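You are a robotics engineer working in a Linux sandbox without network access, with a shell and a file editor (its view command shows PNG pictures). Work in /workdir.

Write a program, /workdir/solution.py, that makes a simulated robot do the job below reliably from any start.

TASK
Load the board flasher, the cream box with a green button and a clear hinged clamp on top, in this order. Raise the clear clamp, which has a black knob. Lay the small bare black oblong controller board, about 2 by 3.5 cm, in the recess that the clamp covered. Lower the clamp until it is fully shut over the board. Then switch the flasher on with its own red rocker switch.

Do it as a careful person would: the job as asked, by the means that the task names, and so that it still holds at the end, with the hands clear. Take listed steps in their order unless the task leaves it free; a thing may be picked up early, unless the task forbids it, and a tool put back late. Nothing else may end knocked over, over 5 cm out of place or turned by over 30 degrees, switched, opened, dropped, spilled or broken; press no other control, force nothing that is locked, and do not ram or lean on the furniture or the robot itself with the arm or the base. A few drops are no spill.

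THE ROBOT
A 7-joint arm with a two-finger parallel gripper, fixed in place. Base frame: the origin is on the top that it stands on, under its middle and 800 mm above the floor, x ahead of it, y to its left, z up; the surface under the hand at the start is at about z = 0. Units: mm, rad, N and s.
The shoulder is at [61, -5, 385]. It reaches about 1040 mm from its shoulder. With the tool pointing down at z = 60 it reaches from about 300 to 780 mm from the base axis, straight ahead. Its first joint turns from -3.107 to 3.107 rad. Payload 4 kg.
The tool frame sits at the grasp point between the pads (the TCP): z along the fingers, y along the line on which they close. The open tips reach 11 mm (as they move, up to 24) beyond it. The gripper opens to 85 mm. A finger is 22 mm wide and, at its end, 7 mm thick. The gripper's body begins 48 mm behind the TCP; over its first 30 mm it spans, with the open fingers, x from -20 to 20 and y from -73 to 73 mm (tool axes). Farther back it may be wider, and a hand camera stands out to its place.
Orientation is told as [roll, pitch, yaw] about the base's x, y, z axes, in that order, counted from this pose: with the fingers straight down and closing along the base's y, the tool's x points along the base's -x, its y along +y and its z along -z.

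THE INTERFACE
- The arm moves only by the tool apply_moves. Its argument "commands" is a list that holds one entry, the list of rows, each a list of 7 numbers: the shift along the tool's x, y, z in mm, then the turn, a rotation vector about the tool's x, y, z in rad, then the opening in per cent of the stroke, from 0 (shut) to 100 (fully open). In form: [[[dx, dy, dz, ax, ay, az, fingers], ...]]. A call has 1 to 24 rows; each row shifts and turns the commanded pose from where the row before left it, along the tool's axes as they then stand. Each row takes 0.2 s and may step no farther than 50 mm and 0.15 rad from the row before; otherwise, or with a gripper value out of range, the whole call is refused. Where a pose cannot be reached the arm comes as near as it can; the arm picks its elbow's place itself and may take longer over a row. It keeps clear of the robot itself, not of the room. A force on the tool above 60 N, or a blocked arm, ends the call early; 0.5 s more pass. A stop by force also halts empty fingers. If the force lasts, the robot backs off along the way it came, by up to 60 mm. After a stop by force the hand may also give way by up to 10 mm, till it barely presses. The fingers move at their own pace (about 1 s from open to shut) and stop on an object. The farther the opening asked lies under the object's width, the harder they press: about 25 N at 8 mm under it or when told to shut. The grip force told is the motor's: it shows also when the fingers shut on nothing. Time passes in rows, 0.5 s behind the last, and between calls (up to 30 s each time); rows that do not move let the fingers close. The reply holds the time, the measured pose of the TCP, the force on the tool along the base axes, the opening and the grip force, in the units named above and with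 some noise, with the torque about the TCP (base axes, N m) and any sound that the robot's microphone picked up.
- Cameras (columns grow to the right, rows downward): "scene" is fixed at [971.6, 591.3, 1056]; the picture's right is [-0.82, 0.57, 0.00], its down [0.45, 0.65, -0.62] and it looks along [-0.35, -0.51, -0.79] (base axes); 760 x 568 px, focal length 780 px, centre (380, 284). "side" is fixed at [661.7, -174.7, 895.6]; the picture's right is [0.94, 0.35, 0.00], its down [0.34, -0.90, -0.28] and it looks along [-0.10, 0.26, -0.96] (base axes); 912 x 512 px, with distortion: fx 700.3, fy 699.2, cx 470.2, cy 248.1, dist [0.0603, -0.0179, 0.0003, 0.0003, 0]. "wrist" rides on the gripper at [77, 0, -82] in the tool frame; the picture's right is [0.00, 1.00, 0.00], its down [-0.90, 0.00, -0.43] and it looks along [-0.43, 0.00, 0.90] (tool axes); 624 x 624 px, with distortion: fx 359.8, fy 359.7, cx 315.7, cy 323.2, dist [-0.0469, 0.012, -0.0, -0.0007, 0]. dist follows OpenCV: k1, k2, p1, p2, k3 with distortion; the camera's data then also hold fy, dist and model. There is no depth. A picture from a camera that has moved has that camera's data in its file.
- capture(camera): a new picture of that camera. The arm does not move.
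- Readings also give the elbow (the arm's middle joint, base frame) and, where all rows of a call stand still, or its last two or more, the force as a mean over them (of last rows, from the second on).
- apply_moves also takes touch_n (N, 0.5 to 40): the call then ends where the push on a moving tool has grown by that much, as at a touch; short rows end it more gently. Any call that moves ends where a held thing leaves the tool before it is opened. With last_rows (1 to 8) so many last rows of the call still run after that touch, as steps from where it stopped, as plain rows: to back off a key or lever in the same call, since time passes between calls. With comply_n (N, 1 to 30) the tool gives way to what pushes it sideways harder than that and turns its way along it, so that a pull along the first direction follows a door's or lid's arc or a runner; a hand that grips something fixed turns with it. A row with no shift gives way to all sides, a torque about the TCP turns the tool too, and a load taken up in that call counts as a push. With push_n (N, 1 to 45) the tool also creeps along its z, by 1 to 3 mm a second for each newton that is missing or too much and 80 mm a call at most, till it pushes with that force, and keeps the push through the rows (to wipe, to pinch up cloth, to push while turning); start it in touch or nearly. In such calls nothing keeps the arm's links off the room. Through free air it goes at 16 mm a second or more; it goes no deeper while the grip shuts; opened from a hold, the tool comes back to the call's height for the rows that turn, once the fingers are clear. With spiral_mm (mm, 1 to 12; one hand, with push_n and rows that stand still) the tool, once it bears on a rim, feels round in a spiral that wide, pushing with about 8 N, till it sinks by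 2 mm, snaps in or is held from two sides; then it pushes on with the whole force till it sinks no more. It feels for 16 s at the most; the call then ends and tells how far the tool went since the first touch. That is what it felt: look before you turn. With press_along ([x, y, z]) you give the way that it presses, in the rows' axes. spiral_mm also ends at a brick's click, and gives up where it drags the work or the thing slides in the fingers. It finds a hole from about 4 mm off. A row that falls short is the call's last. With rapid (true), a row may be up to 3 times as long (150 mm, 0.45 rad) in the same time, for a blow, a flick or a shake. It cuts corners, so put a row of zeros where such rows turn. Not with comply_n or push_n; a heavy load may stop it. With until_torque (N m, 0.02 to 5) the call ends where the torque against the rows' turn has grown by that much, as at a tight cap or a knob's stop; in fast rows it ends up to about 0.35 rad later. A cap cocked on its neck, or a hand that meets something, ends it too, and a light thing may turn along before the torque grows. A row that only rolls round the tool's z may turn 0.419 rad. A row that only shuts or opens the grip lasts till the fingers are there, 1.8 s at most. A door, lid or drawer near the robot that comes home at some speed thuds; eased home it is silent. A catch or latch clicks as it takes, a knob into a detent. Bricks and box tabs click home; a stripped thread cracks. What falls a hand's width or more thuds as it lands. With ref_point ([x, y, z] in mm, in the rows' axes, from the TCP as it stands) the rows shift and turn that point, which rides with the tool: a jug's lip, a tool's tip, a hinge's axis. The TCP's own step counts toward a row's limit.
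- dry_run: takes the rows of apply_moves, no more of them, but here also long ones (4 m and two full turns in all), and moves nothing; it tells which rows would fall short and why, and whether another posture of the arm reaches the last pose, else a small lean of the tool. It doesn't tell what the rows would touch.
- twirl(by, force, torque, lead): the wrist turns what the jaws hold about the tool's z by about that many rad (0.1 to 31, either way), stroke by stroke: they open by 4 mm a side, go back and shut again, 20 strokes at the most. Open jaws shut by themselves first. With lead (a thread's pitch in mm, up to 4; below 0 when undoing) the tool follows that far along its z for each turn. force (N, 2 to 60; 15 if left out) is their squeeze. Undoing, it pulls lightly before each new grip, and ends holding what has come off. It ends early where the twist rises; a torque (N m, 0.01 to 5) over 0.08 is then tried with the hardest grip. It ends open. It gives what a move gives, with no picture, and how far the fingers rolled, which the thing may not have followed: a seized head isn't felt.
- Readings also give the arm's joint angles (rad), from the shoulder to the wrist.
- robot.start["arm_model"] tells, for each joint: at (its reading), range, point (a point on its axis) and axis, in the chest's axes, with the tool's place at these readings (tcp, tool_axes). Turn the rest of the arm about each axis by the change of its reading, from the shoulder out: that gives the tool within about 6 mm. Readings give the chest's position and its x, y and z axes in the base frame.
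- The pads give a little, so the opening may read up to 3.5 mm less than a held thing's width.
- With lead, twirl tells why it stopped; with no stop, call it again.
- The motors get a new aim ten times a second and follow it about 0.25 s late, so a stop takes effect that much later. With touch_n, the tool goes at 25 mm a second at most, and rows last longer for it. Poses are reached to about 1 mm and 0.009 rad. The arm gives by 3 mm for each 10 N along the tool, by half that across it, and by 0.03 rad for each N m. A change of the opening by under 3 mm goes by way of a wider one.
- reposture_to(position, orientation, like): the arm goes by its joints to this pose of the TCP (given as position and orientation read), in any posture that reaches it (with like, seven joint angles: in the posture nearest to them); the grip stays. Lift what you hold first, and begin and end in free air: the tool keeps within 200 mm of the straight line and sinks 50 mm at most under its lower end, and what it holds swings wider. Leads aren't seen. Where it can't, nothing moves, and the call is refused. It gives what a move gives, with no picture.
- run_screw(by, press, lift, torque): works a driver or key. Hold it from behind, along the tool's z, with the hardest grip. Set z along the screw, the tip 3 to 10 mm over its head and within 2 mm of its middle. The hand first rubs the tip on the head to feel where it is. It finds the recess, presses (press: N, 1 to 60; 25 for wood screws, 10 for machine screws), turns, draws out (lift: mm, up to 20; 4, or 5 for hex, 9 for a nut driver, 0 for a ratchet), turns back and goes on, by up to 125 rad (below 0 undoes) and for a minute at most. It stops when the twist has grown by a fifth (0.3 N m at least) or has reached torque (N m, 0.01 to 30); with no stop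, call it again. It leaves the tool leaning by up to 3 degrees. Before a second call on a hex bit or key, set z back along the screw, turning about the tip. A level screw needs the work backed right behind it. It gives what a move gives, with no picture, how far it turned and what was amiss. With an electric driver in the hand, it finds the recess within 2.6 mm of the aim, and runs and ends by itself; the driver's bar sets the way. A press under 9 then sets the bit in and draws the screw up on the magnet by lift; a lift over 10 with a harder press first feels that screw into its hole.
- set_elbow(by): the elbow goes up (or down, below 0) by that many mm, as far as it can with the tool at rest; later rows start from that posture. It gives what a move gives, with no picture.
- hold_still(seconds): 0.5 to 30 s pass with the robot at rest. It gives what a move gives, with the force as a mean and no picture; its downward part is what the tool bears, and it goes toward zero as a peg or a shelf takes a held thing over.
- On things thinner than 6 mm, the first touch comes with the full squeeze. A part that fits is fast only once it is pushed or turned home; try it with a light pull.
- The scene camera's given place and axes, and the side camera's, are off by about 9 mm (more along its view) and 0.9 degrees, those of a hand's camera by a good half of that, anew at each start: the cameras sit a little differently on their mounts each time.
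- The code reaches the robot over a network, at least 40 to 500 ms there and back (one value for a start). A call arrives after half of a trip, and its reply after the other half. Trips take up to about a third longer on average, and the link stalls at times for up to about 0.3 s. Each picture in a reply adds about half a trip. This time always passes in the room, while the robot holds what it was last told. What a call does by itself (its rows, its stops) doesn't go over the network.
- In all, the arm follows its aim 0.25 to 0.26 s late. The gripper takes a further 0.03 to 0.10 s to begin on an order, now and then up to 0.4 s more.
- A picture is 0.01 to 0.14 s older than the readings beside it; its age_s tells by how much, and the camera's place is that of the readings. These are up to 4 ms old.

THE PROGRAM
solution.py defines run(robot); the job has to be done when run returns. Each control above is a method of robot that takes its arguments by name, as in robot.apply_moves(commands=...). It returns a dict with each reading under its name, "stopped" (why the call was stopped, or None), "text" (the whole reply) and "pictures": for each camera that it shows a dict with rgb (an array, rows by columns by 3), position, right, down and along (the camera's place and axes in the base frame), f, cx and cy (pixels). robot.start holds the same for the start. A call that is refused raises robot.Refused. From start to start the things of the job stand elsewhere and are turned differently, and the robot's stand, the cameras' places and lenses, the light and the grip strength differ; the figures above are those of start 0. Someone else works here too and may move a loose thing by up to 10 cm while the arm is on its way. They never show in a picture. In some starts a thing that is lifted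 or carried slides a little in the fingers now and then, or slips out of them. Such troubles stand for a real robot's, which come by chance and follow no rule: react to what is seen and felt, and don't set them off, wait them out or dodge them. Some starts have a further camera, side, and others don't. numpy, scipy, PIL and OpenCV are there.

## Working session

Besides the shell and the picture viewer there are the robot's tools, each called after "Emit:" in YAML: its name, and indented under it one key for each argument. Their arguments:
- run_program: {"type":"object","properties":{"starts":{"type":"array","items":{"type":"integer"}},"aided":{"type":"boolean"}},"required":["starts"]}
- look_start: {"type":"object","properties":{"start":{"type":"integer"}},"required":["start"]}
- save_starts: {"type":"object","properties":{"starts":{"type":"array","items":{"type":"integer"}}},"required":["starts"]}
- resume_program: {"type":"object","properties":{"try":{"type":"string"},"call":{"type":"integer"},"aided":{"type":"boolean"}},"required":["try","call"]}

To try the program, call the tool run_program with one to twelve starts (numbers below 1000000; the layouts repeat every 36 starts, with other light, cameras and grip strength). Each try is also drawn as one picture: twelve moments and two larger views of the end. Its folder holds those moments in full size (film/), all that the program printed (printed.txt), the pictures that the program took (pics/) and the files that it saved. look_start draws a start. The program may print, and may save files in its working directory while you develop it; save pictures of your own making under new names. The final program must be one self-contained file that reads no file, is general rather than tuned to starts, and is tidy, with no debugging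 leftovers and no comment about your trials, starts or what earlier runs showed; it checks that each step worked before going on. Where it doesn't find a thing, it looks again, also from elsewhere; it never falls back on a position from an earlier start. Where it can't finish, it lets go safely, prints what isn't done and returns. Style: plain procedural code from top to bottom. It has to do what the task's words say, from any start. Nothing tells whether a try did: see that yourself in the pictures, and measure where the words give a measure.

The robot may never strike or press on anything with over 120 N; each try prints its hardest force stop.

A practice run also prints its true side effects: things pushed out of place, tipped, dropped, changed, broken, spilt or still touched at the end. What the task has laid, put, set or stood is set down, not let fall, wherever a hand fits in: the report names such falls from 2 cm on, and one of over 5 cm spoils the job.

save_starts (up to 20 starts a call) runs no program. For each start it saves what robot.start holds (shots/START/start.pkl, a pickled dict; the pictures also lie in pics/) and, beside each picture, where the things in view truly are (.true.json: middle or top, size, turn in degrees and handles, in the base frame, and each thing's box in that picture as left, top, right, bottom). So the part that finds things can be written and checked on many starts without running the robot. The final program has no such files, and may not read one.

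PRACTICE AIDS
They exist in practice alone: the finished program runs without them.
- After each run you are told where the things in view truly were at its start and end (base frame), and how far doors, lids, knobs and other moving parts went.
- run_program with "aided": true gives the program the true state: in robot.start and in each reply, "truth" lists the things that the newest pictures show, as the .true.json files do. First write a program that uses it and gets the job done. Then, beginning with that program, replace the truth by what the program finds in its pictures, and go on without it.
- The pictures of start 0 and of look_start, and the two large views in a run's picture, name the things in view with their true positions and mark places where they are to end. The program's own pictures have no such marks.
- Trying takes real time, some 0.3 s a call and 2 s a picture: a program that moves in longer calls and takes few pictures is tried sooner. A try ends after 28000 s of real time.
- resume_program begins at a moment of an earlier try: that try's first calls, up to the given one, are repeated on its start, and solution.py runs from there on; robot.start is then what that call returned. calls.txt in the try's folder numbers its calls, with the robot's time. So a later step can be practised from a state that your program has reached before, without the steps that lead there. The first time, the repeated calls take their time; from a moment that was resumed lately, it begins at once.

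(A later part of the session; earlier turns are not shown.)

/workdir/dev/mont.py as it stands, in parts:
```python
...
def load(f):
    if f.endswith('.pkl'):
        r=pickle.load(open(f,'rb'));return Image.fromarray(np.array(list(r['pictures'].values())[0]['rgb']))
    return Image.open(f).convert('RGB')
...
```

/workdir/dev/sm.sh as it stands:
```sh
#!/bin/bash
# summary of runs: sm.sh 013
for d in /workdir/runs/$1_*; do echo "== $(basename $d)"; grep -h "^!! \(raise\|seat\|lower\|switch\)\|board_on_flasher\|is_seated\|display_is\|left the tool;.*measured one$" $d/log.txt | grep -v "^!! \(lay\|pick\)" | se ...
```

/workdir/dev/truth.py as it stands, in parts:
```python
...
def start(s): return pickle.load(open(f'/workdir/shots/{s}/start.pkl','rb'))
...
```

```bash
cd /workdir/dev; cat pr2.sh pr.sh gr.py; ./sm.sh 019 | cut -c1-130; grep -n -B12 -A4 "blocked" ../runs/019_start68/log.txt | cut -c1-220 | head -40
```

```text
#!/bin/bash
# terse log: pr2.sh run from to width
./pr.sh $1 400 | sed -n "/${2:-.}/,/${3:-zzzz}/p" | sed "s/('clamp', [0-9.-]*) //; s/('nest.*//; s/('switch.*//" | grep -v "spot_boards\|= line_up\|spot_flasher" | cut -c1-${4:-130}
#!/bin/bash
sed -e 's/ q\[[^]]*\]//' -e 's/; the commanded pose.*//' -e "s/('switch', -*12.0)//" -e "s/stopped in row [0-9]*: the force on the tool changed.*/TOUCH/" -e "s/  */ /g" /workdir/runs/$1/log.txt | cut -c1-${2:-200}
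import sys,re,subprocess
L=subprocess.run(['./pr2.sh',sys.argv[1],'.','zzzz','170'],capture_output=True,text=True).stdout.split('\n')
last=None
for i,l in enumerate(L):
    if l.startswith(('GRIP','!!','>> turn','>> drag','>> shift','>> pick','>> lay','>> lower','>> switch')) or 'is_seated' in l or 'plainest' in l or 'board_on_fl' in l: print(l[:110])
    elif 'TOUCH' in l and i+2<len(L): print('   ',re.sub(r'F\[.*?\]','',l),'->',*[re.search(r' w[\d.]+',x)[0] if re.search(r' w[\d.]+',x) else '' for x in L[i+1:i+3]])
    elif 'capture' in l and "'board'" in l:
        k=l.split('capture')[1]
        if k!=last: print(l[:80])
        last=k
    elif 'shows_socket' in l and 'False' in l: print(l)
== 019_start39
 = board_on_flasher [-0.19 -0.22 46.81] rpy [-0.3 1. 0.8]
 = is_seated True
 = display_is_lit False
 = display_is_lit True
== 019_start41
 = board_on_flasher [-0.16 -0.26 46.88] rpy [-0.5 0.5 0.3]
 = is_seated True
 = display_is_lit False
 = display_is_lit True
== 019_start43
 = board_on_flasher [ 0.04 -0.51 47.42] rpy [-0.6 0.6 -0.6]
 = is_seated True
 = display_is_lit False
 = display_is_lit True
== 019_start44
 #45 t119.3 [623.6, -29.8, 69.6] [0.052, -0.103, 3.052] F[-0.2, 0.6, 0.4] w0.1 stopped in row 10: the held thing left the tool
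!! seat_board stopped in row 10: the held thing left the tool
 = board_on_flasher [-0.21 -0.72 47.48] rpy [-0.2 0.6 0.3]
 = is_seated True
 = display_is_lit False
 = display_is_lit True
== 019_start50
 #44 t105.6 [549.8, -46.8, 62.6] [0.024, -0.047, -1.503] F[0.8, -0.5, 1.6] w0.1 stopped in row 7: the held thing left the tool
!! seat_board stopped in row 7: the held thing left the tool
 #72 t182.7 [598.3, 6.9, 76.3] [0.782, 0.541, -2.047] F[-0.1, -0.9, -0.1] w0.0 stopped in row 11: the held thing left the tool
!! turn_over stopped in row 11: the held thing left the tool
!! seat_board stopped in row 11: the held thing left the tool
!! shift_board stopped in row 15: the held thing left the tool
!! seat_board stopped in row 15: the held thing left the tool
!! seat_board the board had to be put right first
!! seat_board the board is not in the fingers
!! seat_board the board is not in the fingers
!! seat_board the board had to be put right first
!! seat_board the board had to be put right first
 #208 t576.1 [698.5, -100.3, 99.7] [0.042, -0.038, 1.113] F[0.9, -0.1, 0.4] w0.2 stopped in row 15: the held thing left the tool
!! seat_board stopped in row 15: the held thing left the tool
 = board_on_flasher [-0.13 -0.75 47.87] rpy [-0.8 0.9 0.2]
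 = is_seated True
!! lower_clamp the clamp is not shut
 = display_is_lit False
 = display_is_lit True
== 019_start52
 = board_on_flasher [-0.18 -0.46 46.9 ] rpy [0.1 0.7 0. ]
 = is_seated True
 = display_is_lit False
 = display_is_lit True
== 019_start53
 = board_on_flasher [ 0.12 -0.62 47.44] rpy [-1.6 1. -0.1]
 = is_seated True
 = display_is_lit False
 = display_is_lit True
== 019_start55
 = board_on_flasher [ 0.22 -0.58 46.89] rpy [-0.4 0.6 0.1]
 = is_seated True
 = display_is_lit False
 = display_is_lit True
== 019_start57
 #43 t102.2 [684.0, 16.0, 102.2] [-0.077, -0.082, 2.276] F[0.1, 0.6, 0.1] w0.2 stopped in row 8: the held thing left the tool
!! seat_board stopped in row 8: the held thing left the tool
!! seat_board the board is not in the fingers
!! seat_board the board is not in the fingers
!! seat_board the board had to be put right first
!! seat_board the board had to be put right first
!! seat_board the board had to be put right first
!! seat_board the board had to be put right first
!! seat_board the board had to be put right first
!! seat_board the board had to be put right first
!! seat_board the board had to be put right first
!! seat_board the board had to be put right first
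!! seat_board the board had to be put right first
!! seat_board the board had to be put right first
!! seat_board the board had to be put right first
!! seat_board the board had to be put right first
== 019_start62
 = board_on_flasher [-0.17 -0.69 47.75] rpy [-0.6 0.9 -0.2]
 = is_seated True
 = display_is_lit False
 = display_is_lit True
== 019_start65
 = board_on_flasher [-0.37 -0.39 47.11] rpy [-0.5 1.2 0.4]
 = is_seated True
 = display_is_lit False
 = display_is_lit True
== 019_start68
 = board_on_flasher [-0.37 -0.37 47.43] rpy [ 0.1 1. -0.2]
 = is_seated True
!! switch_on stopped in row 12: the arm was blocked
 = display_is_lit False
 = display_is_lit True
110-   #63 t167.1 [654.4, -292.6, 120.9] [0.002, 0.003, 2.555] F[-0.3, -0.3, 0.0] w28.4 q[-0.42  1.12  0.1   0.91 -0.1   1.12 -0.08] 
111->> find_flasher
112-   #64 t171.4 [647.8, -235.6, 206.9] [0.147, 0.056, -2.367] F[0.02, 0.1, -0.12] w85.2 q[-0.48  0.85 -0.2   1.25  0.21  0.91  1.01] 
113-   #65 capture taken
114-   #66 t175.7 [612.2, -258.4, 238.1] [0.003, 0.445, 2.714] F[-0.09, 0.13, -0.01] w85.2 q[-0.39  0.61  0.08  1.69 -0.12  0.39  0.12] 
115-   #67 capture taken
116-   #68 t180.1 [617.3, -300.7, 207.6] [-0.139, 0.058, 1.511] F[-0.31, -0.11, 0.14] w85.2 q[-0.29  0.86  0.42  1.25 -0.41  0.96 -0.86] 
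117-   #69 t181.7 [618.8, -301.3, 206.9] [-0.139, 0.058, 1.511] F[0.23, -0.07, 0.14] w85.2 q[-0.29  0.86  0.42  1.25 -0.41  0.96 -0.86] 
118-   #70 capture taken
119- = fit_flasher ([ 634.83 -281.56    0.36] rpy [ 0.   0.  59.1] 1.000)
120- = clamp_angle (-0.009 1.002)
121->> switch_on
122:   #71 t185.9 [701.0, -345.7, 173.6] [-0.03, 0.045, 2.569] F[-0.2, 0.1, 1.0] w85.2 q[-0.47  1.26  0.21  0.42 -0.23  1.43 -0.02] stopped in row 12: the arm was blocked; the commanded pose is now the measured one the f
123:!! switch_on stopped in row 12: the arm was blocked; the commanded pose is now the measured one
124->> let_go
125-   #72 t187.4 [701.1, -345.5, 173.9] [-0.03, 0.047, 2.567] F[0.21, 0.07, -0.3] w85.2 q[-0.47  1.26  0.21  0.42 -0.23  1.43 -0.02]  stops so far: 1
126-   #73 t188.7 [700.9, -344.9, 174.1] [-0.03, 0.045, 2.568] F[-0.2, 0.5, 1.1] w85.2 q[-0.47  1.26  0.21  0.42 -0.23  1.43 -0.02]  stops so far: 1
127->> switch_on
```

View /workdir/runs/019_start57/film.png

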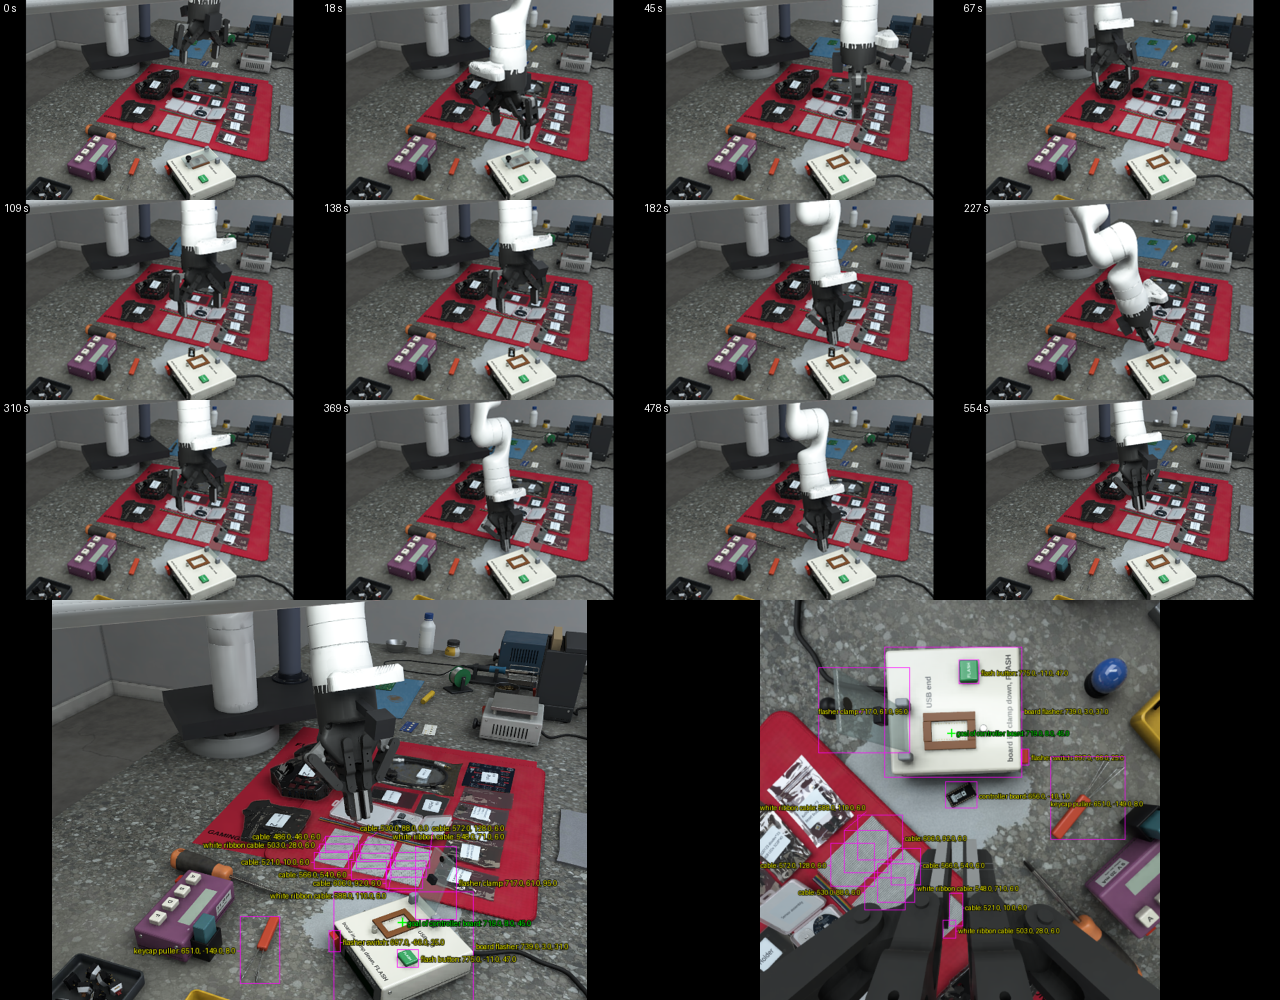

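```bash
cd /workdir/dev; ./pr2.sh 019_start57 'pick_board' '#125' 150
```

```text
>> pick_board
 #33 t83.2 [511.4, -33.8, 102.2] [-0.005, -0.07, -0.827] F[-0.5, -0.5, 1.3] w13.6 
 #34 t84.3 [510.8, -32.9, 64.6] [-0.004, -0.07, -0.827] F[0.4, 0.39, -0.81] w13.6 
 #35 t85.5 [510.6, -33.9, 65.6] [-0.004, -0.07, -0.827] F[0.13, 0.09, 0.03] w13.6 
 #36 capture taken
 = fit_board ([498.28 -20.71 5.85] rpy [ 0.3 1. -137.4] 0.894)
 #37 t88.8 [509.9, -33.8, 40.9] [0.015, -0.077, -0.829] F[0.01, -0.14, -0.23] w13.6 
 #38 t91.1 [510.8, -34.9, 31.3] [0.016, -0.077, -0.831] F[0.5, -0.8, 0.7] w13.6 TOUCH
 #39 t92.5 [510.8, -34.9, 31.5] [0.016, -0.077, -0.831] F[0.02, 0.2, 0.76] w8.7 
 #40 t93.7 [511.2, -34.2, 56.6] [0.016, -0.075, -0.831] F[-0.5, 0.2, -0.7] w8.7 
 #41 capture taken
 = fit_board ([497.73 -19.76 32.13] rpy [ -0.5 1.2 -136.4] 0.882)
 = board_in_hand [21.53 -0.58 22.91] rpy [175.2 -0.3 -91.1]
>> lay_board
 #42 t100.2 [647.9, 5.5, 101.5] [-0.079, 0.003, 2.934] F[0.2, 0.3, 0.6] w8.7 
 #43 t102.2 [684.0, 16.0, 102.2] [-0.077, -0.082, 2.276] F[0.1, 0.6, 0.1] w0.2 stopped in row 8: the held thing left the tool
!! lay_board stopped in row 8: the held thing left the tool
!! seat_board stopped in row 8: the held thing left the tool
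>> let_go
 #44 t103.6 [683.8, 15.9, 101.9] [-0.077, -0.082, 2.276] F[-0.14, 0.13, 0.08] w6.1 
 #45 t105.2 [682.3, 17.1, 174.9] [-0.077, -0.082, 2.276] F[0.2, 0.1, 0.1] w6.1 
>> seat_board
>> find_board
 #46 t109.2 [694.6, 16.2, 192.5] [0.002, 0.2, -3.108] F[0.34, -0.36, -0.19] w85.2 
 #47 capture taken
 = fit_board ([680.94 9.51 44.18] rpy [ 3. -0.3 59.4] 0.901)
 = shows_socket True
 = seat_pitch -0.070
>> pick_board
 #48 t122.9 [664.8, 19.7, 102.4] [0.002, -0.071, 2.609] F[0.52, -0.02, -0.86] w13.6 
 #49 capture taken
 = fit_board ([681.98 9.6 46.77] rpy [ 0.5 1. 59.7] 0.893)
 #50 t125.6 [665.7, 19.2, 81.0] [0.021, -0.08, 2.607] F[-0.17, -0.06, 0.12] w13.6 
 #51 t126.8 [666.5, 18.8, 82.0] [0.021, -0.08, 2.617] F[0.34, -0.04, 0.28] w13.6 
 #52 t128.0 [666.9, 18.5, 81.4] [0.019, -0.08, 2.617] F[1.0, 0.8, 0.1] w13.6 TOUCH
 #53 t129.4 [666.8, 18.5, 81.2] [0.019, -0.079, 2.617] F[0.03, -0.14, 0.04] w0.1 
 #54 t130.6 [666.4, 19.4, 106.2] [0.019, -0.079, 2.617] F[0.3, -0.3, 0.1] w0.1 
!! pick_board the board is not in the fingers
!! seat_board the board is not in the fingers
>> let_go
 #55 t131.9 [666.4, 19.4, 106.1] [0.019, -0.079, 2.617] F[-0.09, 0.08, -0.11] w6.0 
 #56 t133.5 [666.6, 19.3, 175.5] [0.019, -0.079, 2.617] F[0.2, -0.5, 0.1] w6.0 
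>> seat_board
>> find_board
 #57 t136.9 [676.9, 21.2, 192.7] [0.001, 0.202, -3.106] F[-0.12, -0.06, -0.11] w85.1 
 #58 t138.1 [678.0, 19.1, 192.4] [0.002, 0.202, -3.1] F[0.06, 0.12, -0.14] w85.1 
 #59 capture taken
 = fit_board ([681.13 9.67 43.84] rpy [ 4.8 -0.1 59.2] 0.906)
 = shows_socket True
 = seat_pitch -0.070
>> pick_board
 #60 t152.0 [665.0, 16.5, 103.3] [-0.003, -0.07, 2.606] F[0.84, 0.13, -0.52] w13.4 
 #61 t153.1 [666.1, 18.7, 102.7] [-0.003, -0.07, 2.606] F[0.19, -0.02, 0.07] w13.4 
 #62 capture taken
 = fit_board ([681.64 9.97 46.75] rpy [ 0.5 0.5 59.5] 0.894)
 #63 t155.9 [666.7, 20.5, 81.5] [0.007, -0.079, 2.606] F[0.24, -0.11, 0.37] w13.4 
 #64 t157.1 [667.5, 19.4, 81.4] [0.007, -0.079, 2.606] F[-0.31, -0.18, 0.1] w13.4 
 #65 t158.3 [667.0, 18.9, 82.2] [0.007, -0.078, 2.614] F[0.01, -0.14, -0.25] w13.4 
 #66 t159.6 [667.4, 18.9, 79.6] [0.007, -0.078, 2.614] F[0.2, 0.3, -0.3] w13.4 TOUCH
 #67 t160.9 [667.4, 18.9, 79.6] [0.007, -0.078, 2.614] F[-0.16, 0.12, -0.03] w0.1 
 #68 t162.1 [667.6, 19.1, 104.1] [0.007, -0.077, 2.614] F[0.2, 0.7, 0.0] w0.1 
!! pick_board the board is not in the fingers
!! seat_board the board is not in the fingers
>> let_go
 #69 t163.5 [667.6, 19.1, 104.0] [0.007, -0.077, 2.614] F[0.09, 0.07, 0.01] w6.1 
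 #70 t165.1 [667.2, 19.5, 173.6] [0.007, -0.077, 2.614] F[-0.6, 0.4, 1.0] w6.1 
>> seat_board
>> find_board
 #71 t168.4 [678.3, 21.0, 192.5] [0.004, 0.197, -3.103] F[0.0, 0.16, 0.01] w85.3 
 #72 t169.6 [677.5, 19.9, 192.6] [0.004, 0.197, -3.103] F[0.11, -0.41, -0.21] w85.3 
 #73 capture taken
 = fit_board ([681.2 9.58 44.1 ] rpy [ 4.1 -0.3 59.3] 0.907)
 = shows_socket True
 = seat_pitch -0.070
>> drag_board
 #74 t182.1 [677.3, 10.9, 99.3] [0.0, 0.351, 3.138] F[0.17, -0.25, -0.38] w0.0 
 #75 t183.3 [679.6, 8.8, 99.4] [0.0, 0.351, 3.138] F[0.48, -0.07, -0.07] w0.0 
 #76 t185.0 [680.5, 8.5, 81.9] [0.0, 0.353, 3.138] F[0.18, 0.3, -0.12] w0.0 
 #77 t186.2 [679.2, 9.3, 81.1] [0.0, 0.351, -3.136] F[0.25, -0.05, 0.11] w0.0 
 #78 t188.8 [679.7, 9.3, 70.6] [0.0, 0.351, -3.136] F[0.2, -0.2, 0.5] w0.0 TOUCH
 #79 t189.8 [679.7, 9.4, 70.6] [0.0, 0.354, -3.136] F[0.2, 0.3, 2.6] w0.0 
 #80 t192.2 [649.7, 8.0, 68.9] [0.0, 0.353, -3.136] F[-0.5, 0.3, -0.5] w0.0 
 #81 t193.3 [650.5, 8.7, 93.5] [0.0, 0.353, -3.136] F[0.3, -0.4, -0.3] w0.0 
!! seat_board the board had to be put right first
>> let_go
 #82 t194.7 [650.5, 8.7, 93.4] [0.0, 0.353, -3.136] F[-0.15, -0.11, 0.16] w5.7 
 #83 t196.5 [650.2, 9.3, 176.7] [0.0, 0.353, -3.136] F[-1.1, -0.3, 0.0] w5.7 
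>> seat_board
>> find_board
 #84 t199.4 [694.4, 8.4, 230.7] [0.004, 0.199, -3.119] F[-0.13, 0.17, 0.31] w85.2 
 #85 t200.6 [692.9, 10.0, 229.6] [0.004, 0.199, -3.119] F[-0.05, -0.05, -0.29] w85.2 
 #86 capture taken
 = fit_board ([654.14 48.32 0.13] rpy [ 8. 7.5 -151.6] 0.881)
 = shows_socket False
 = seat_pitch -0.070
>> drag_board
 #87 t215.1 [651.4, 47.8, 57.8] [-0.003, 0.349, -1.576] F[0.07, -0.09, -0.9] w0.2 
 #88 t216.3 [653.1, 47.3, 55.4] [-0.003, 0.349, -1.576] F[-0.11, -0.19, 0.26] w0.2 
 #89 t217.5 [654.5, 46.6, 55.6] [-0.003, 0.349, -1.565] F[-0.09, -0.04, 0.15] w0.2 
 #90 t219.2 [655.1, 45.9, 35.7] [-0.003, 0.349, -1.567] F[0.08, 0.06, -0.37] w0.2 
 #91 t220.4 [654.4, 47.1, 37.1] [-0.002, 0.349, -1.565] F[-0.02, -0.38, -0.04] w0.2 
 #92 t222.5 [654.4, 47.1, 30.4] [0.002, 0.349, -1.564] F[0.0, 0.5, -0.1] w0.2 TOUCH
 #93 t223.4 [654.6, 47.5, 30.2] [0.007, 0.351, -1.571] F[-2.6, 0.2, 3.1] w0.2 
 #94 t225.8 [655.5, 19.2, 30.1] [0.005, 0.356, -1.569] F[-0.6, 2.1, 4.7] w0.2 
 #95 t227.0 [654.9, 16.9, 53.6] [0.004, 0.352, -1.571] F[0.1, 0.3, -1.0] w0.2 
!! seat_board the board had to be put right first
>> let_go
 #96 t228.4 [655.2, 17.1, 53.7] [0.004, 0.352, -1.571] F[0.2, 0.06, 0.02] w6.0 
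 #97 t230.8 [654.5, 15.2, 175.0] [0.004, 0.352, -1.571] F[0.0, 0.3, -0.2] w6.0 
>> seat_board
>> find_board
 #98 t235.9 [665.2, 47.7, 185.6] [-0.007, 0.202, -3.058] F[0.0, 0.1, -0.05] w85.2 
 #99 t237.1 [665.6, 48.4, 185.5] [0.0, 0.197, -3.056] F[0.62, 0.2, -0.08] w85.2 
 #100 capture taken
 = fit_board ([656.86 24.82 5.09] rpy [ 8.6 3.9 -151.5] 0.907)
 = shows_socket False
 = seat_pitch -0.070
>> drag_board
 #101 t253.2 [655.0, 23.6, 98.3] [0.0, -0.351, 0.787] F[0.2, 0.0, 0.9] w0.0 
 #102 t254.4 [655.1, 24.4, 58.9] [-0.002, -0.351, 0.787] F[0.43, 0.06, -1.09] w0.0 
 #103 t256.2 [656.0, 24.1, 41.2] [-0.002, -0.351, 0.787] F[0.08, 0.05, -0.4] w0.0 
 #104 t259.1 [655.2, 23.3, 30.1] [-0.002, -0.351, 0.787] F[-0.6, 0.2, 1.5] w0.0 TOUCH
 #105 t260.1 [655.3, 23.2, 29.8] [-0.002, -0.351, 0.787] F[-0.8, 0.0, 3.1] w0.0 
 #106 t262.4 [633.9, 1.5, 28.3] [-0.002, -0.351, 0.787] F[0.0, 1.1, -1.1] w0.0 
 #107 t263.6 [634.0, 1.5, 52.4] [-0.002, -0.351, 0.787] F[-0.2, 0.0, -0.1] w0.0 
!! seat_board the board had to be put right first
>> let_go
 #108 t265.0 [633.9, 1.5, 52.3] [-0.002, -0.351, 0.787] F[-0.03, 0.01, 0.01] w5.8 
 #109 t267.2 [633.9, 1.5, 175.1] [-0.002, -0.351, 0.787] F[0.0, 0.8, 0.2] w5.8 
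>> seat_board
>> find_board
 #110 t273.6 [669.1, 25.3, 191.3] [0.002, 0.197, -3.094] F[0.04, 0.01, 0.05] w85.0 
 #111 t274.4 [669.0, 25.3, 191.2] [0.002, 0.197, -3.094] F[0.06, 0.04, 0.14] w85.0 
 #112 capture taken
 = fit_board ([655.99 24.4 2.75] rpy [ 6.8 3. -152.2] 0.909)
 = shows_socket False
 = seat_pitch -0.070
>> drag_board
 #113 t290.0 [655.8, 23.3, 99.0] [0.005, -0.346, 0.778] F[0.8, 0.1, -0.7] w0.0 
 #114 t291.2 [655.0, 23.0, 59.1] [0.006, -0.345, 0.78] F[0.33, 0.07, -0.5] w0.0 
 #115 t292.9 [654.8, 23.2, 40.0] [0.006, -0.345, 0.78] F[-0.2, -0.28, -0.41] w0.0 
 #116 t295.4 [655.2, 23.4, 30.0] [0.006, -0.345, 0.78] F[-0.3, -0.3, 0.3] w0.0 TOUCH
 #117 t296.4 [655.3, 23.4, 29.7] [0.006, -0.345, 0.78] F[-0.9, 0.2, 3.7] w0.0 
 #118 t298.7 [634.2, 3.0, 28.2] [0.004, -0.347, 0.782] F[-0.5, -0.5, -0.5] w0.0 
 #119 t299.9 [633.8, 1.3, 53.8] [0.001, -0.348, 0.782] F[-0.3, -0.2, -0.3] w0.0 
!! seat_board the board had to be put right first
>> let_go
 #120 t301.3 [633.8, 1.2, 53.6] [0.001, -0.348, 0.782] F[-0.13, -0.05, -0.17] w6.2 
 #121 t303.5 [632.2, 2.7, 175.8] [0.001, -0.348, 0.782] F[0.1, -0.1, -0.5] w6.2 
>> seat_board
>> find_board
 #122 t309.9 [665.4, 24.7, 188.9] [0.0, 0.204, -3.092] F[-0.16, 0.01, 0.03] w84.8 
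 #123 t310.6 [665.5, 24.6, 189.4] [0.0, 0.206, -3.095] F[-0.32, 0.11, 0.14] w84.8 
 #124 capture taken
 = fit_board ([655.99 23.89 4.64] rpy [ 7.9 3.6 -151.4] 0.900)
 = shows_socket False
 = seat_pitch -0.070
>> drag_board
 #125 t325.4 [653.3, 23.6, 97.9] [-0.005, -0.353, 0.789] F[0.2, -1.1, 0.2] w0.0 
```

```bash
cd /workdir/dev; sed -n 122,140p ../runs/019_start68/log.txt | cut -c1-420; python3 - <<E
import pickle
log,_=pickle.load(open('../runs/019_start68/log.pkl','rb'))
for n,k,a,r in log:
    if n==71:
        import numpy as np
        np.set_printoptions(precision=2,suppress=True,linewidth=160)
        print(np.array(a['commands'][0])); print(r['text'])
E
ls ../runs/019_start68/film
```

```text
   #71 t185.9 [701.0, -345.7, 173.6] [-0.03, 0.045, 2.569] F[-0.2, 0.1, 1.0] w85.2 q[-0.47  1.26  0.21  0.42 -0.23  1.43 -0.02] stopped in row 12: the arm was blocked; the commanded pose is now the measured one the forearm leant on something, up to 18 N stops so far: 1
!! switch_on stopped in row 12: the arm was blocked; the commanded pose is now the measured one
>> let_go
   #72 t187.4 [701.1, -345.5, 173.9] [-0.03, 0.047, 2.567] F[0.21, 0.07, -0.3] w85.2 q[-0.47  1.26  0.21  0.42 -0.23  1.43 -0.02]  stops so far: 1
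   #73 t188.7 [700.9, -344.9, 174.1] [-0.03, 0.045, 2.568] F[-0.2, 0.5, 1.1] w85.2 q[-0.47  1.26  0.21  0.42 -0.23  1.43 -0.02]  stops so far: 1
>> switch_on
>> find_flasher
   #74 t192.7 [650.8, -237.5, 208.2] [0.141, 0.052, -2.372] F[-0.28, 0.19, 0.03] w85.2 q[-0.41  0.84 -0.05  1.23  0.06  0.92  1.11]  the forearm leant on something, up to 8 N stops so far: 1
   #75 capture taken
   #76 t197.1 [613.8, -261.5, 239.0] [0.0, 0.44, 2.706] F[0.03, -0.16, 0.08] w85.2 q[-0.32  0.62  0.19  1.68 -0.29  0.42  0.25]  stops so far: 1
   #77 capture taken
   #78 t201.4 [619.9, -304.1, 207.9] [-0.138, 0.056, 1.508] F[0.04, 0.13, 0.07] w85.2 q[-0.24  0.89  0.54  1.24 -0.52  1.   -0.79]  stops so far: 1
   #79 capture taken
 = fit_flasher ([ 634.99 -281.47    0.45] rpy [ 0.   0.  59.1] 1.000)
 = clamp_angle (-0.009 0.996)
   #80 t206.2 [703.3, -351.2, 114.4] [-0.018, 0.021, 2.6] F[0.37, -0.01, -0.41] w85.2 q[-0.47  1.39  0.32  0.31 -0.33  1.44  0.02]  stops so far: 1
   #81 capture taken
 = fit_flasher ([ 635.72 -281.94    0.45] rpy [ 0.  0. 59.] 0.885)
 = display_is_lit False
[[  0.     0.     0.    -0.    -0.    -0.   100.  ]
 [  3.89  -7.37  10.64  -0.01  -0.01  -0.11 100.  ]
 [  4.75  -7.02  10.53  -0.01  -0.01  -0.11 100.  ]
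 [  5.57  -6.56  10.42  -0.01  -0.01  -0.11 100.  ]
 [  6.66  -6.41   5.79  -0.01  -0.01  -0.11 100.  ]
 [  7.69  -6.04   0.96  -0.01  -0.01  -0.11 100.  ]
 [  8.31  -5.18   0.83  -0.01  -0.01  -0.11 100.  ]
 [  8.83  -4.25   0.71  -0.    -0.01  -0.11 100.  ]
 [  9.25  -3.27   0.58  -0.    -0.01  -0.11 100.  ]
 [  9.56  -2.24   0.45  -0.    -0.01  -0.11 100.  ]
 [  9.75  -1.19   0.33   0.     0.03  -0.11 100.  ]
 [ -1.8    0.66  30.05  -0.    -0.02   0.   100.  ]
 [ -1.2    0.63  30.08  -0.    -0.02   0.   100.  ]
 [  0.     0.     0.     0.     0.     0.   100.  ]
 [  0.     0.     0.     0.     0.     0.   100.  ]]
t: 185.9
position: [701.0, -345.7, 173.6]
orientation: [-0.03, 0.045, 2.569]
contact_force: [-0.2, 0.1, 1.0]
ft_torque: [0.0, -0.03, 0.02]
grip_width: 85.2
gripper_force: 0.0
joint angles: [-0.471, 1.258, 0.208, 0.415, -0.227, 1.431, -0.016]
elbow: [417.2, -187.1, 513.7]
joints allow a turn about the tool's z of: [3.142, -3.142]
the forearm leant on something, up to 18 N
chest position: [0.1, -0.3, 384.7]
chest axes: [[1.0, 0.0, 0.0], [0.0, 1.0, 0.0], [0.0, 0.0, 1.0]]
stops so far: 1
stopped in row 12: the arm was blocked; the commanded pose is now the measured one
00_0s.png
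01_7s.png
02_28s.png
03_49s.png
04_66s.png
05_100s.png
06_113s.png
07_136s.png
08_155s.png
09_176s.png
10_210s.png
11_225s.png
```

```bash
cd /workdir/dev; ./pr2.sh 019_start50 'pick_board' 'switch_on' 125 | grep -v "^ #.*F\[.*w[0-9.]* *$" | grep -v "let_go\|find_board\|seat_pitch\|capture taken\|^!! \(lay\|pick\|shift\|turn\)\|seat_board$" | cut -c1-120
```

```text
>> pick_board
 = fit_board ([486.15 -9.94 6.23] rpy [ 0.8 0.6 -145.9] 0.888)
 #40 t99.2 [496.7, -23.8, 31.7] [0.007, -0.089, -0.977] F[-0.9, -0.4, 0.6] w14.0 TOUCH
 = fit_board ([486.63 -9.2 32.54] rpy [ 0.4 0.8 -146.1] 0.873)
 = board_in_hand [19.64 -0.41 23.01] rpy [175.3 -0.3 -89.8]
>> lay_board
 #44 t105.6 [549.8, -46.8, 62.6] [0.024, -0.047, -1.503] F[0.8, -0.5, 1.6] w0.1 stopped in row 7: the held thing left th
!! seat_board stopped in row 7: the held thing left the tool
 = fit_board ([522.09 -18.86 7.72] rpy [ 8.3 -3.7 103.9] 0.924)
 = shows_socket False
>> shift_board
 #55 t137.3 [514.6, -21.0, 31.7] [-0.003, 0.145, -2.897] F[-0.1, 0.1, 0.9] w24.3 TOUCH
 #59 t145.1 [612.0, 5.0, 28.0] [0.002, 0.159, -3.126] F[0.8, -0.1, 1.0] w18.0 TOUCH
>> turn_over
 = fit_board ([619.64 5.15 3.93] rpy [12. -4.3 89.7] 0.909)
 = shows_socket False
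 #69 t176.8 [595.9, 6.1, 22.1] [0.002, 1.002, 3.134] F[0.1, 0.2, 0.5] w25.0 TOUCH
 #72 t182.7 [598.3, 6.9, 76.3] [0.782, 0.541, -2.047] F[-0.1, -0.9, -0.1] w0.0 stopped in row 11: the held thing left th
!! seat_board stopped in row 11: the held thing left the tool
 = fit_board ([617.48 -2. 2.93] rpy [ 7. 2.8 -106.5] 0.901)
 = shows_socket False
>> shift_board
 #86 t222.4 [626.2, -3.9, 26.2] [0.0, 0.468, 2.852] F[-0.9, -0.5, 0.6] w24.6 TOUCH
 #90 t234.7 [612.4, 7.5, 62.6] [-0.004, 0.473, 0.017] F[-0.5, 0.2, -3.5] w0.0 stopped in row 15: the held thing left the
!! seat_board stopped in row 15: the held thing left the tool
 = fit_board ([603.01 -69.71 4.12] rpy [ 7.2 0.8 -16.2] 0.903)
 = shows_socket False
>> shift_board
 #102 t273.3 [605.4, -62.0, 25.5] [-0.003, 0.154, 1.288] F[-0.4, -0.2, 0.7] w24.9 TOUCH
 #106 t284.0 [612.2, 4.9, 25.9] [0.0, 0.148, -3.126] F[0.1, 0.8, 0.5] w18.0 TOUCH
>> turn_over
 = fit_board ([620.27 5.14 4.88] rpy [ 6.6 -6.8 89.5] 0.897)
 = shows_socket False
 #115 t314.2 [594.8, 5.8, 22.2] [0.004, 0.991, 3.142] F[0.5, -0.6, 0.5] w24.5 TOUCH
 #120 t328.4 [606.1, 4.0, 38.9] [0.0, -0.724, -0.012] F[0.0, -0.6, 0.5] w18.1 TOUCH
!! seat_board the board had to be put right first
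 = fit_board ([616.15 5.17 0.23] rpy [ 0.9 8.1 87.7] 0.885)
 = shows_socket True
>> shift_board
 #137 t375.9 [601.4, 5.9, 25.7] [-0.003, 0.152, -0.04] F[0.9, 0.1, 0.5] w17.9 TOUCH
!! seat_board the board is not in the fingers
 #141 t384.0 [601.2, 5.8, 26.7] [-0.006, 0.146, -0.04] F[-0.5, -0.2, 0.8] w13.3 TOUCH
 = fit_board ([616.45 1.75 0.64] rpy [15.8 -0.8 86.3] 0.893)
 = shows_socket True
>> shift_board
 #155 t426.5 [600.3, 3.3, 26.7] [0.005, 0.154, -0.066] F[0.6, 0.2, 0.9] w17.4 TOUCH
!! seat_board the board is not in the fingers
 #160 t435.3 [600.9, 3.7, 25.8] [0.005, 0.154, -0.066] F[0.5, 0.1, 1.5] w17.1 TOUCH
 = fit_board ([616.78 3. -0.17] rpy [ 0.5 8. 86.4] 0.908)
 = shows_socket True
>> drag_board
 #171 t471.1 [613.4, 10.0, 27.6] [0.264, -0.335, -2.443] F[1.1, -0.7, 0.9] w0.0 TOUCH
!! seat_board the board had to be put right first
 = fit_board ([624.88 11.46 1.06] rpy [-0.6 5.7 85.8] 0.888)
 = shows_socket True
>> shift_board
 #187 t513.5 [609.3, 12.2, 26.3] [0.005, 0.153, -0.068] F[-0.9, 0.6, 0.0] w17.0 TOUCH
 #193 t533.8 [637.0, 6.5, 27.7] [0.006, 0.154, -3.123] F[0.0, 0.0, 0.6] w9.0 TOUCH
!! seat_board the board had to be put right first
 = fit_board ([618.7 6.33 -4.59] rpy [ -3.5 -1.3 -88.3] 0.894)
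 = shows_socket True
>> pick_board
 = fit_board ([620.4 5.81 2.29] rpy [ 0.4 0.8 -88.4] 0.881)
 #204 t568.7 [638.0, 6.5, 26.5] [0.018, -0.077, 0.026] F[-0.3, -1.1, 1.7] w13.5 TOUCH
 = fit_board ([621.58 5.66 27.61] rpy [ -0.1 0.5 -88.7] 0.886)
 = board_in_hand [19.46 -0.44 23.05] rpy [175.5 0.5 -89.7]
>> lay_board
 #208 t576.1 [698.5, -100.3, 99.7] [0.042, -0.038, 1.113] F[0.9, -0.1, 0.4] w0.2 stopped in row 15: the held thing left 
!! seat_board stopped in row 15: the held thing left the tool
 = fit_board ([662.9 -77.72 3.03] rpy [ 1.1 -2.4 -60.9] 0.912)
 = shows_socket True
>> pick_board
 = fit_board ([662.7 -78.28 2.37] rpy [ -0.1 0.9 -60.9] 0.887)
 #218 t610.7 [679.2, -69.4, 26.6] [0.01, -0.073, 0.508] F[-0.1, -0.1, 1.3] w14.3 TOUCH
 = fit_board ([663.2 -78.06 27.76] rpy [ -0.2 1. -61.2] 0.893)
 = board_in_hand [20.1 0.09 22.97] rpy [176. -0.2 -89.6]
>> lay_board
 = fit_flasher ([759.93 -11.21 0.51] rpy [ 0. 0. 54.] 0.837)
 = fit_flasher ([759.55 -10.9 0.51] rpy [ 0. 0. 53.5] 0.740)
 = fit_board ([757.25 -10.03 75.37] rpy [ 4.7 0.2 53.4] 0.887)
 = board_in_hand [19.6 -0.1 23. ] rpy [176.3 -0.2 -89.8]
 = fit_flasher ([759.33 -10.84 0.51] rpy [ 0. 0. 53.6] 0.785)
 = fit_board ([758.06 -10.5 56.28] rpy [ 4. 0.2 53.4] 0.887)
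 = board_in_hand [19.4 0.02 23.02] rpy [176.3 -0.2 -89.9]
 = lined up [-0.45 -0.31 -0.09] rpy [0. 0.1 0.2]
 = fit_flasher ([759.34 -10.73 0.51] rpy [ 0. 0. 53.6] 0.594)
 = fit_board ([759.22 -10.85 46.79] rpy [ 0.5 1.1 54. ] 0.884)
 = fit_board ([759.86 -11.28 48.38] rpy [-0.8 0.9 53.8] 0.887)
 = board_on_flasher [-0.13 -0.75 47.87] rpy [-0.8 0.9 0.2]
 = is_seated True
>> lower_clamp
>> swing_clamp
 = fit_flasher ([759.59 -10.82 0.51] rpy [ 0. 0. 53.6] 0.988)
>> find_flasher
 = fit_flasher ([759.3 -10.79 0.41] rpy [ 0. 0. 53.6] 0.970)
 = clamp_angle (1.484 0.941)
!! lower_clamp the clamp is not shut
>> lower_clamp
>> find_flasher
 = fit_flasher ([759.23 -10.71 0.27] rpy [ 0. 0. 53.5] 0.966)
 = clamp_angle (1.484 0.943)
>> swing_clamp
 = fit_flasher ([759.57 -10.91 0.27] rpy [ 0. 0. 53.7] 0.979)
 #275 t710.5 [780.7, -26.8, 88.1] [0.001, -0.002, 2.508] F[-0.2, 0.9, 3.2] w13.9 heard: click
>> find_flasher
 = fit_flasher ([759.22 -10.63 0.32] rpy [ 0. 0. 53.5] 0.977)
 = clamp_angle (-0.017 1.087)
>> switch_on
```

View /workdir/runs/019_start68/film.png

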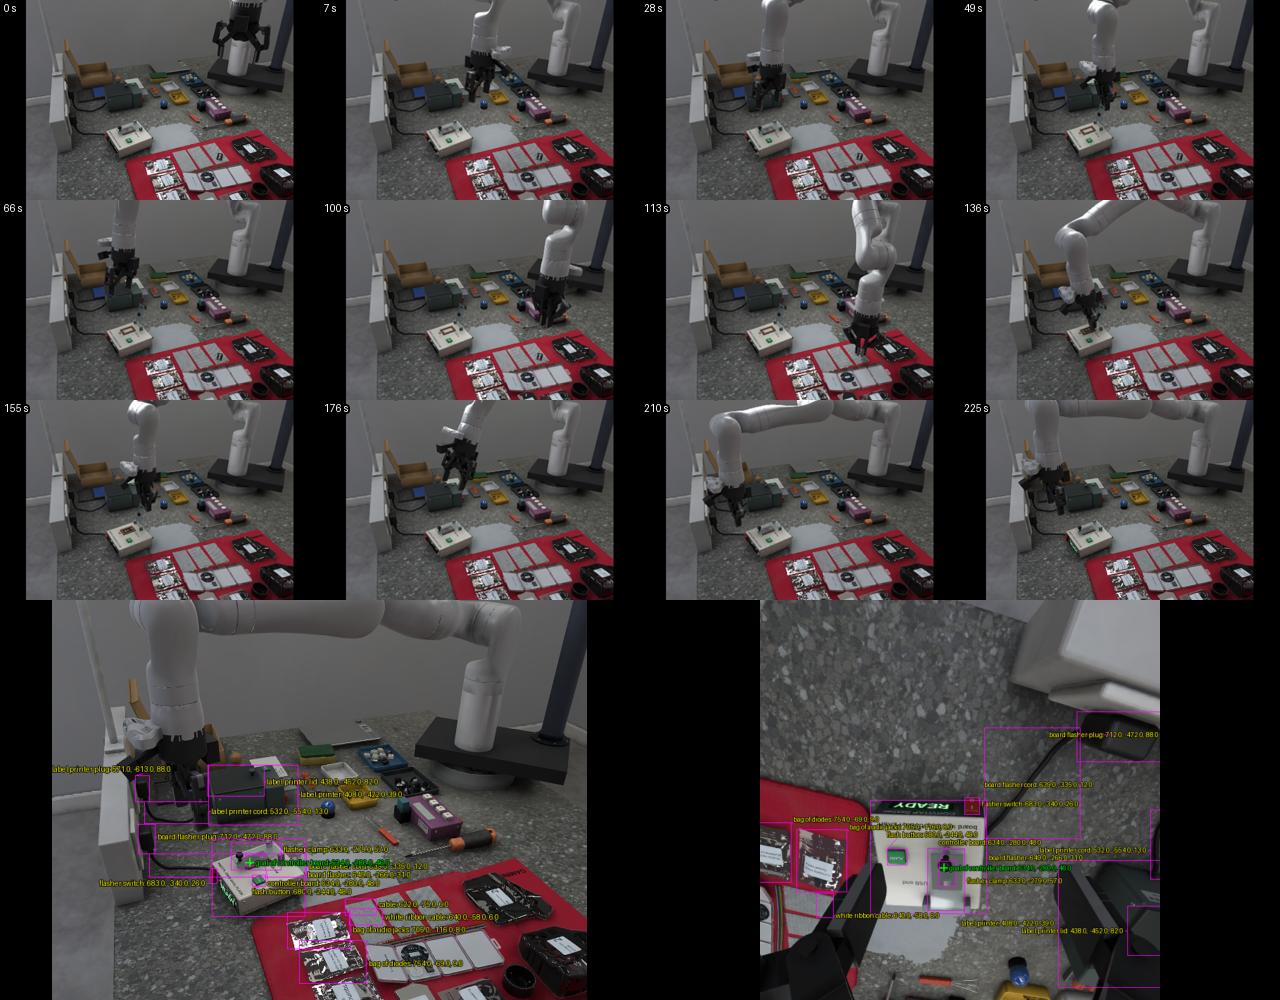

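```bash
cd /workdir/dev; grep -l "leant" ../runs/*/log.txt; grep -h "leant" ../runs/*/log.txt | cut -c1-250; echo; grep -A22 ">> lower_clamp" ../runs/019_start50/log.txt | head -16 | cut -c1-260
```

```text
../runs/019_start68/log.txt
   #71 t185.9 [701.0, -345.7, 173.6] [-0.03, 0.045, 2.569] F[-0.2, 0.1, 1.0] w85.2 q[-0.47  1.26  0.21  0.42 -0.23  1.43 -0.02] stopped in row 12: the arm was blocked; the commanded pose is now the measured one the forearm leant on something, up to 1
   #74 t192.7 [650.8, -237.5, 208.2] [0.141, 0.052, -2.372] F[-0.28, 0.19, 0.03] w85.2 q[-0.41  0.84 -0.05  1.23  0.06  0.92  1.11]  the forearm leant on something, up to 8 N stops so far: 1
   #90 t224.9 [704.6, -349.8, 174.2] [-0.017, 0.021, 2.602] F[0.2, -0.2, -0.5] w85.0 q[-0.48  1.37  0.31  0.15 -0.32  1.61 -0.01]  the forearm leant on something, up to 8 N stops so far: 1

>> lower_clamp
>> swing_clamp
   #250 t657.8 [700.9, 33.2, 172.9] [0.0, -0.002, 2.506] F[0.03, 0.25, -0.08] w29.9 q[ 0.18  1.01  0.32  0.99 -0.3   1.18 -0.52] 
   #251 capture taken
 = fit_flasher ([759.59 -10.82   0.51] rpy [ 0.   0.  53.6] 0.988)
   #252 t660.7 [700.4, 32.5, 141.8] [0.0, -0.003, 2.506] F[-0.28, -0.18, -0.28] w29.9 q[ 0.18  1.05  0.31  1.02 -0.3   1.12 -0.52] 
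   #253 t662.4 [700.5, 32.5, 141.9] [0.0, -0.002, 2.506] F[-0.31, -0.01, 0.2] w0.0 q[ 0.18  1.05  0.31  1.02 -0.3   1.12 -0.52] 
   #254 t664.1 [700.5, 32.5, 141.9] [0.0, -0.002, 2.506] F[-0.34, 0.27, 0.18] w27.7 q[ 0.18  1.05  0.31  1.02 -0.3   1.12 -0.52] 
   #255 t665.5 [701.7, 34.0, 177.6] [0.0, -0.002, 2.506] F[-0.2, 0.4, -0.4] w27.7 q[ 0.18  1.01  0.32  0.98 -0.29  1.19 -0.53] 
>> find_flasher
   #256 t671.2 [759.7, 30.8, 208.1] [0.134, 0.056, -1.936] F[0.14, -0.29, 0.13] w84.9 q[ 0.01  1.01 -0.08  0.87  0.08  1.12  1.12] 
   #257 capture taken
   #258 t675.1 [737.2, -5.2, 239.0] [-0.002, 0.436, 3.139] F[0.14, -0.01, -0.3] w84.9 q[ 0.09  0.74  0.18  1.42 -0.25  0.56  0.2 ] 
   #259 capture taken
   #260 t679.1 [759.8, -41.8, 207.9] [-0.136, 0.051, 1.939] F[0.06, 0.21, -0.01] w84.9 q[ 0.11  1.03  0.49  0.88 -0.47  1.17 -0.91] 
   #261 capture taken
```

```bash
cd /workdir; ls shots | tr '\n' ' '; ls shots/3 shots/3/pics; python3 - <<E
import pickle,glob,json,numpy as np,cv2
ims=[]
for s in range(36):
    try: st=pickle.load(open(f'shots/{s}/start.pkl','rb'))
    except Exception as e: continue
    yaw=None
    for f in glob.glob(f'shots/{s}/pics/*.true.json'):
        for t in (lambda d:d if isinstance(d,list) else d.get('things',[]))(json.load(open(f))):
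            if t['name'] in('desk mat','label printer','key tester','white ribbon cable'): yaw=t.get('yaw')
    p=st['pictures']['scene']
    print(s,yaw,np.round(p['position']),np.round(p['along'],2), 'side' in st['pictures'] and np.round(st['pictures']['side']['position']))
    im=cv2.resize(p['rgb'][...,::-1],(228,170),interpolation=cv2.INTER_AREA).copy();cv2.putText(im,str(s),(3,160),0,0.6,(0,255,255),2);ims.append(im)
while len(ims)%6: ims.append(ims[0]*0)
cv2.imwrite('dev/z.png',np.vstack([np.hstack(ims[i:i+6]) for i in range(0,len(ims),6)]))
E
```

```text
0 1 10 11 12 13 14 15 16 17 18 19 2 20 21 22 23 24 25 26 27 28 29 3 30 31 32 33 34 35 4 5 6 7 8 9 shots/3:
pics
start.pkl

shots/3/pics:
000_scene.json
000_scene.png
000_scene.true.json
000_side.json
000_side.png
000_side.true.json
000_wrist.json
000_wrist.png
000_wrist.true.json
0 -45.0 [ 972.  591. 1056.] [-0.35 -0.51 -0.79] [ 662. -175.  896.]
1 -45.0 [1047.  249.  743.] [-0.53 -0.4  -0.75] [280. -62. 913.]
2 -45.0 [ 779. -604.  574.] [-0.25  0.8  -0.55] [ 501. -174.  901.]
3 -45.0 [950. 436. 837.] [-0.35 -0.58 -0.74] [ 540.   12. 1045.]
4 -45.0 [980. 478. 658.] [-0.56 -0.52 -0.64] [445. -71. 988.]
5 -45.0 [910. 452. 736.] [-0.37 -0.6  -0.71] [515. -19. 949.]
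6 -45.0 [1064.  384.  567.] [-0.58 -0.59 -0.55] [568. 113. 901.]
7 -45.0 [643. 444. 754.] [-0.09 -0.71 -0.7 ] [ 661. -145.  998.]
8 -45.0 [1044.  505.  587.] [-0.58 -0.57 -0.58] [606. 230. 938.]
9 -45.0 [1002.  227.  755.] [-0.54 -0.28 -0.79] [ 700.  162. 1265.]
10 -45.0 [ 267. -590.  724.] [ 0.38  0.7  -0.61] [ 699. -151.  997.]
11 -45.0 [-135.  724.  786.] [ 0.56 -0.65 -0.51] [644. 144. 938.]
12 -45.0 [915. 494. 582.] [-0.39 -0.74 -0.55] [499.  91. 939.]
13 -45.0 [ 566. -614.  615.] [-0.08  0.81 -0.58] [676. -77. 964.]
14 -45.0 [968. 497. 634.] [-0.44 -0.68 -0.59] [ 577. -397.  944.]
15 -45.0 [994. 687. 969.] [-0.39 -0.6  -0.7 ] [640.   7. 961.]
16 0.0 [ 513. 1106.  682.] [-0.25 -0.71 -0.66] [121. 748. 985.]
17 -45.0 [285. 526. 785.] [ 0.32 -0.64 -0.7 ] [ 522.    0. 1031.]
18 -45.0 [777. 459. 807.] [-0.22 -0.54 -0.81] [ 442. -136.  962.]
19 -45.0 [990. 416. 685.] [-0.5  -0.55 -0.67] [518.  15. 935.]
20 -45.0 [ 600. -639.  829.] [ 0.06  0.67 -0.74] [649. 135. 996.]
21 -45.0 [166. 484. 560.] [ 0.45 -0.74 -0.49] [ 408. -230.  886.]
22 None [ 761. -366.  769.] [-0.3   0.52 -0.8 ] [ 674.   89. 1267.]
23 -45.0 [895. 408. 762.] [-0.36 -0.55 -0.75] [ 528. -125.  982.]
24 -45.0 [790. 432. 694.] [-0.29 -0.67 -0.69] [ 579. -298.  918.]
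25 -45.0 [ 929. -685.  713.] [-0.27  0.73 -0.63] [696.  67. 999.]
26 -45.0 [ 274. -368.  786.] [ 0.36  0.55 -0.76] [ 467.  -19. 1284.]
27 -45.0 [264. 428. 738.] [ 0.37 -0.64 -0.67] [ 513. -156.  927.]
28 -45.0 [1109.  227.  575.] [-0.67 -0.51 -0.54] [697. -56. 948.]
29 -45.0 [640. 447. 850.] [ 0.01 -0.63 -0.78] [ 382. -240.  966.]
30 -45.0 [623. 564. 702.] [ 0.03 -0.7  -0.72] [ 531. -105.  946.]
31 None [1037.  393.  695.] [-0.44 -0.61 -0.66] [ 692. -178. 1009.]
32 None [1208. -233.  614.] [-0.8   0.04 -0.59] [ 752.  -39. 1316.]
33 -45.0 [271. 570. 614.] [ 0.29 -0.8  -0.53] [ 725. -222.  890.]
34 -45.0 [ 692. -577.  675.] [-0.17  0.7  -0.69] [806.  99. 870.]
35 -45.0 [1213.   37.  585.] [-0.79 -0.11 -0.61] [ 597.  124. 1305.]
```

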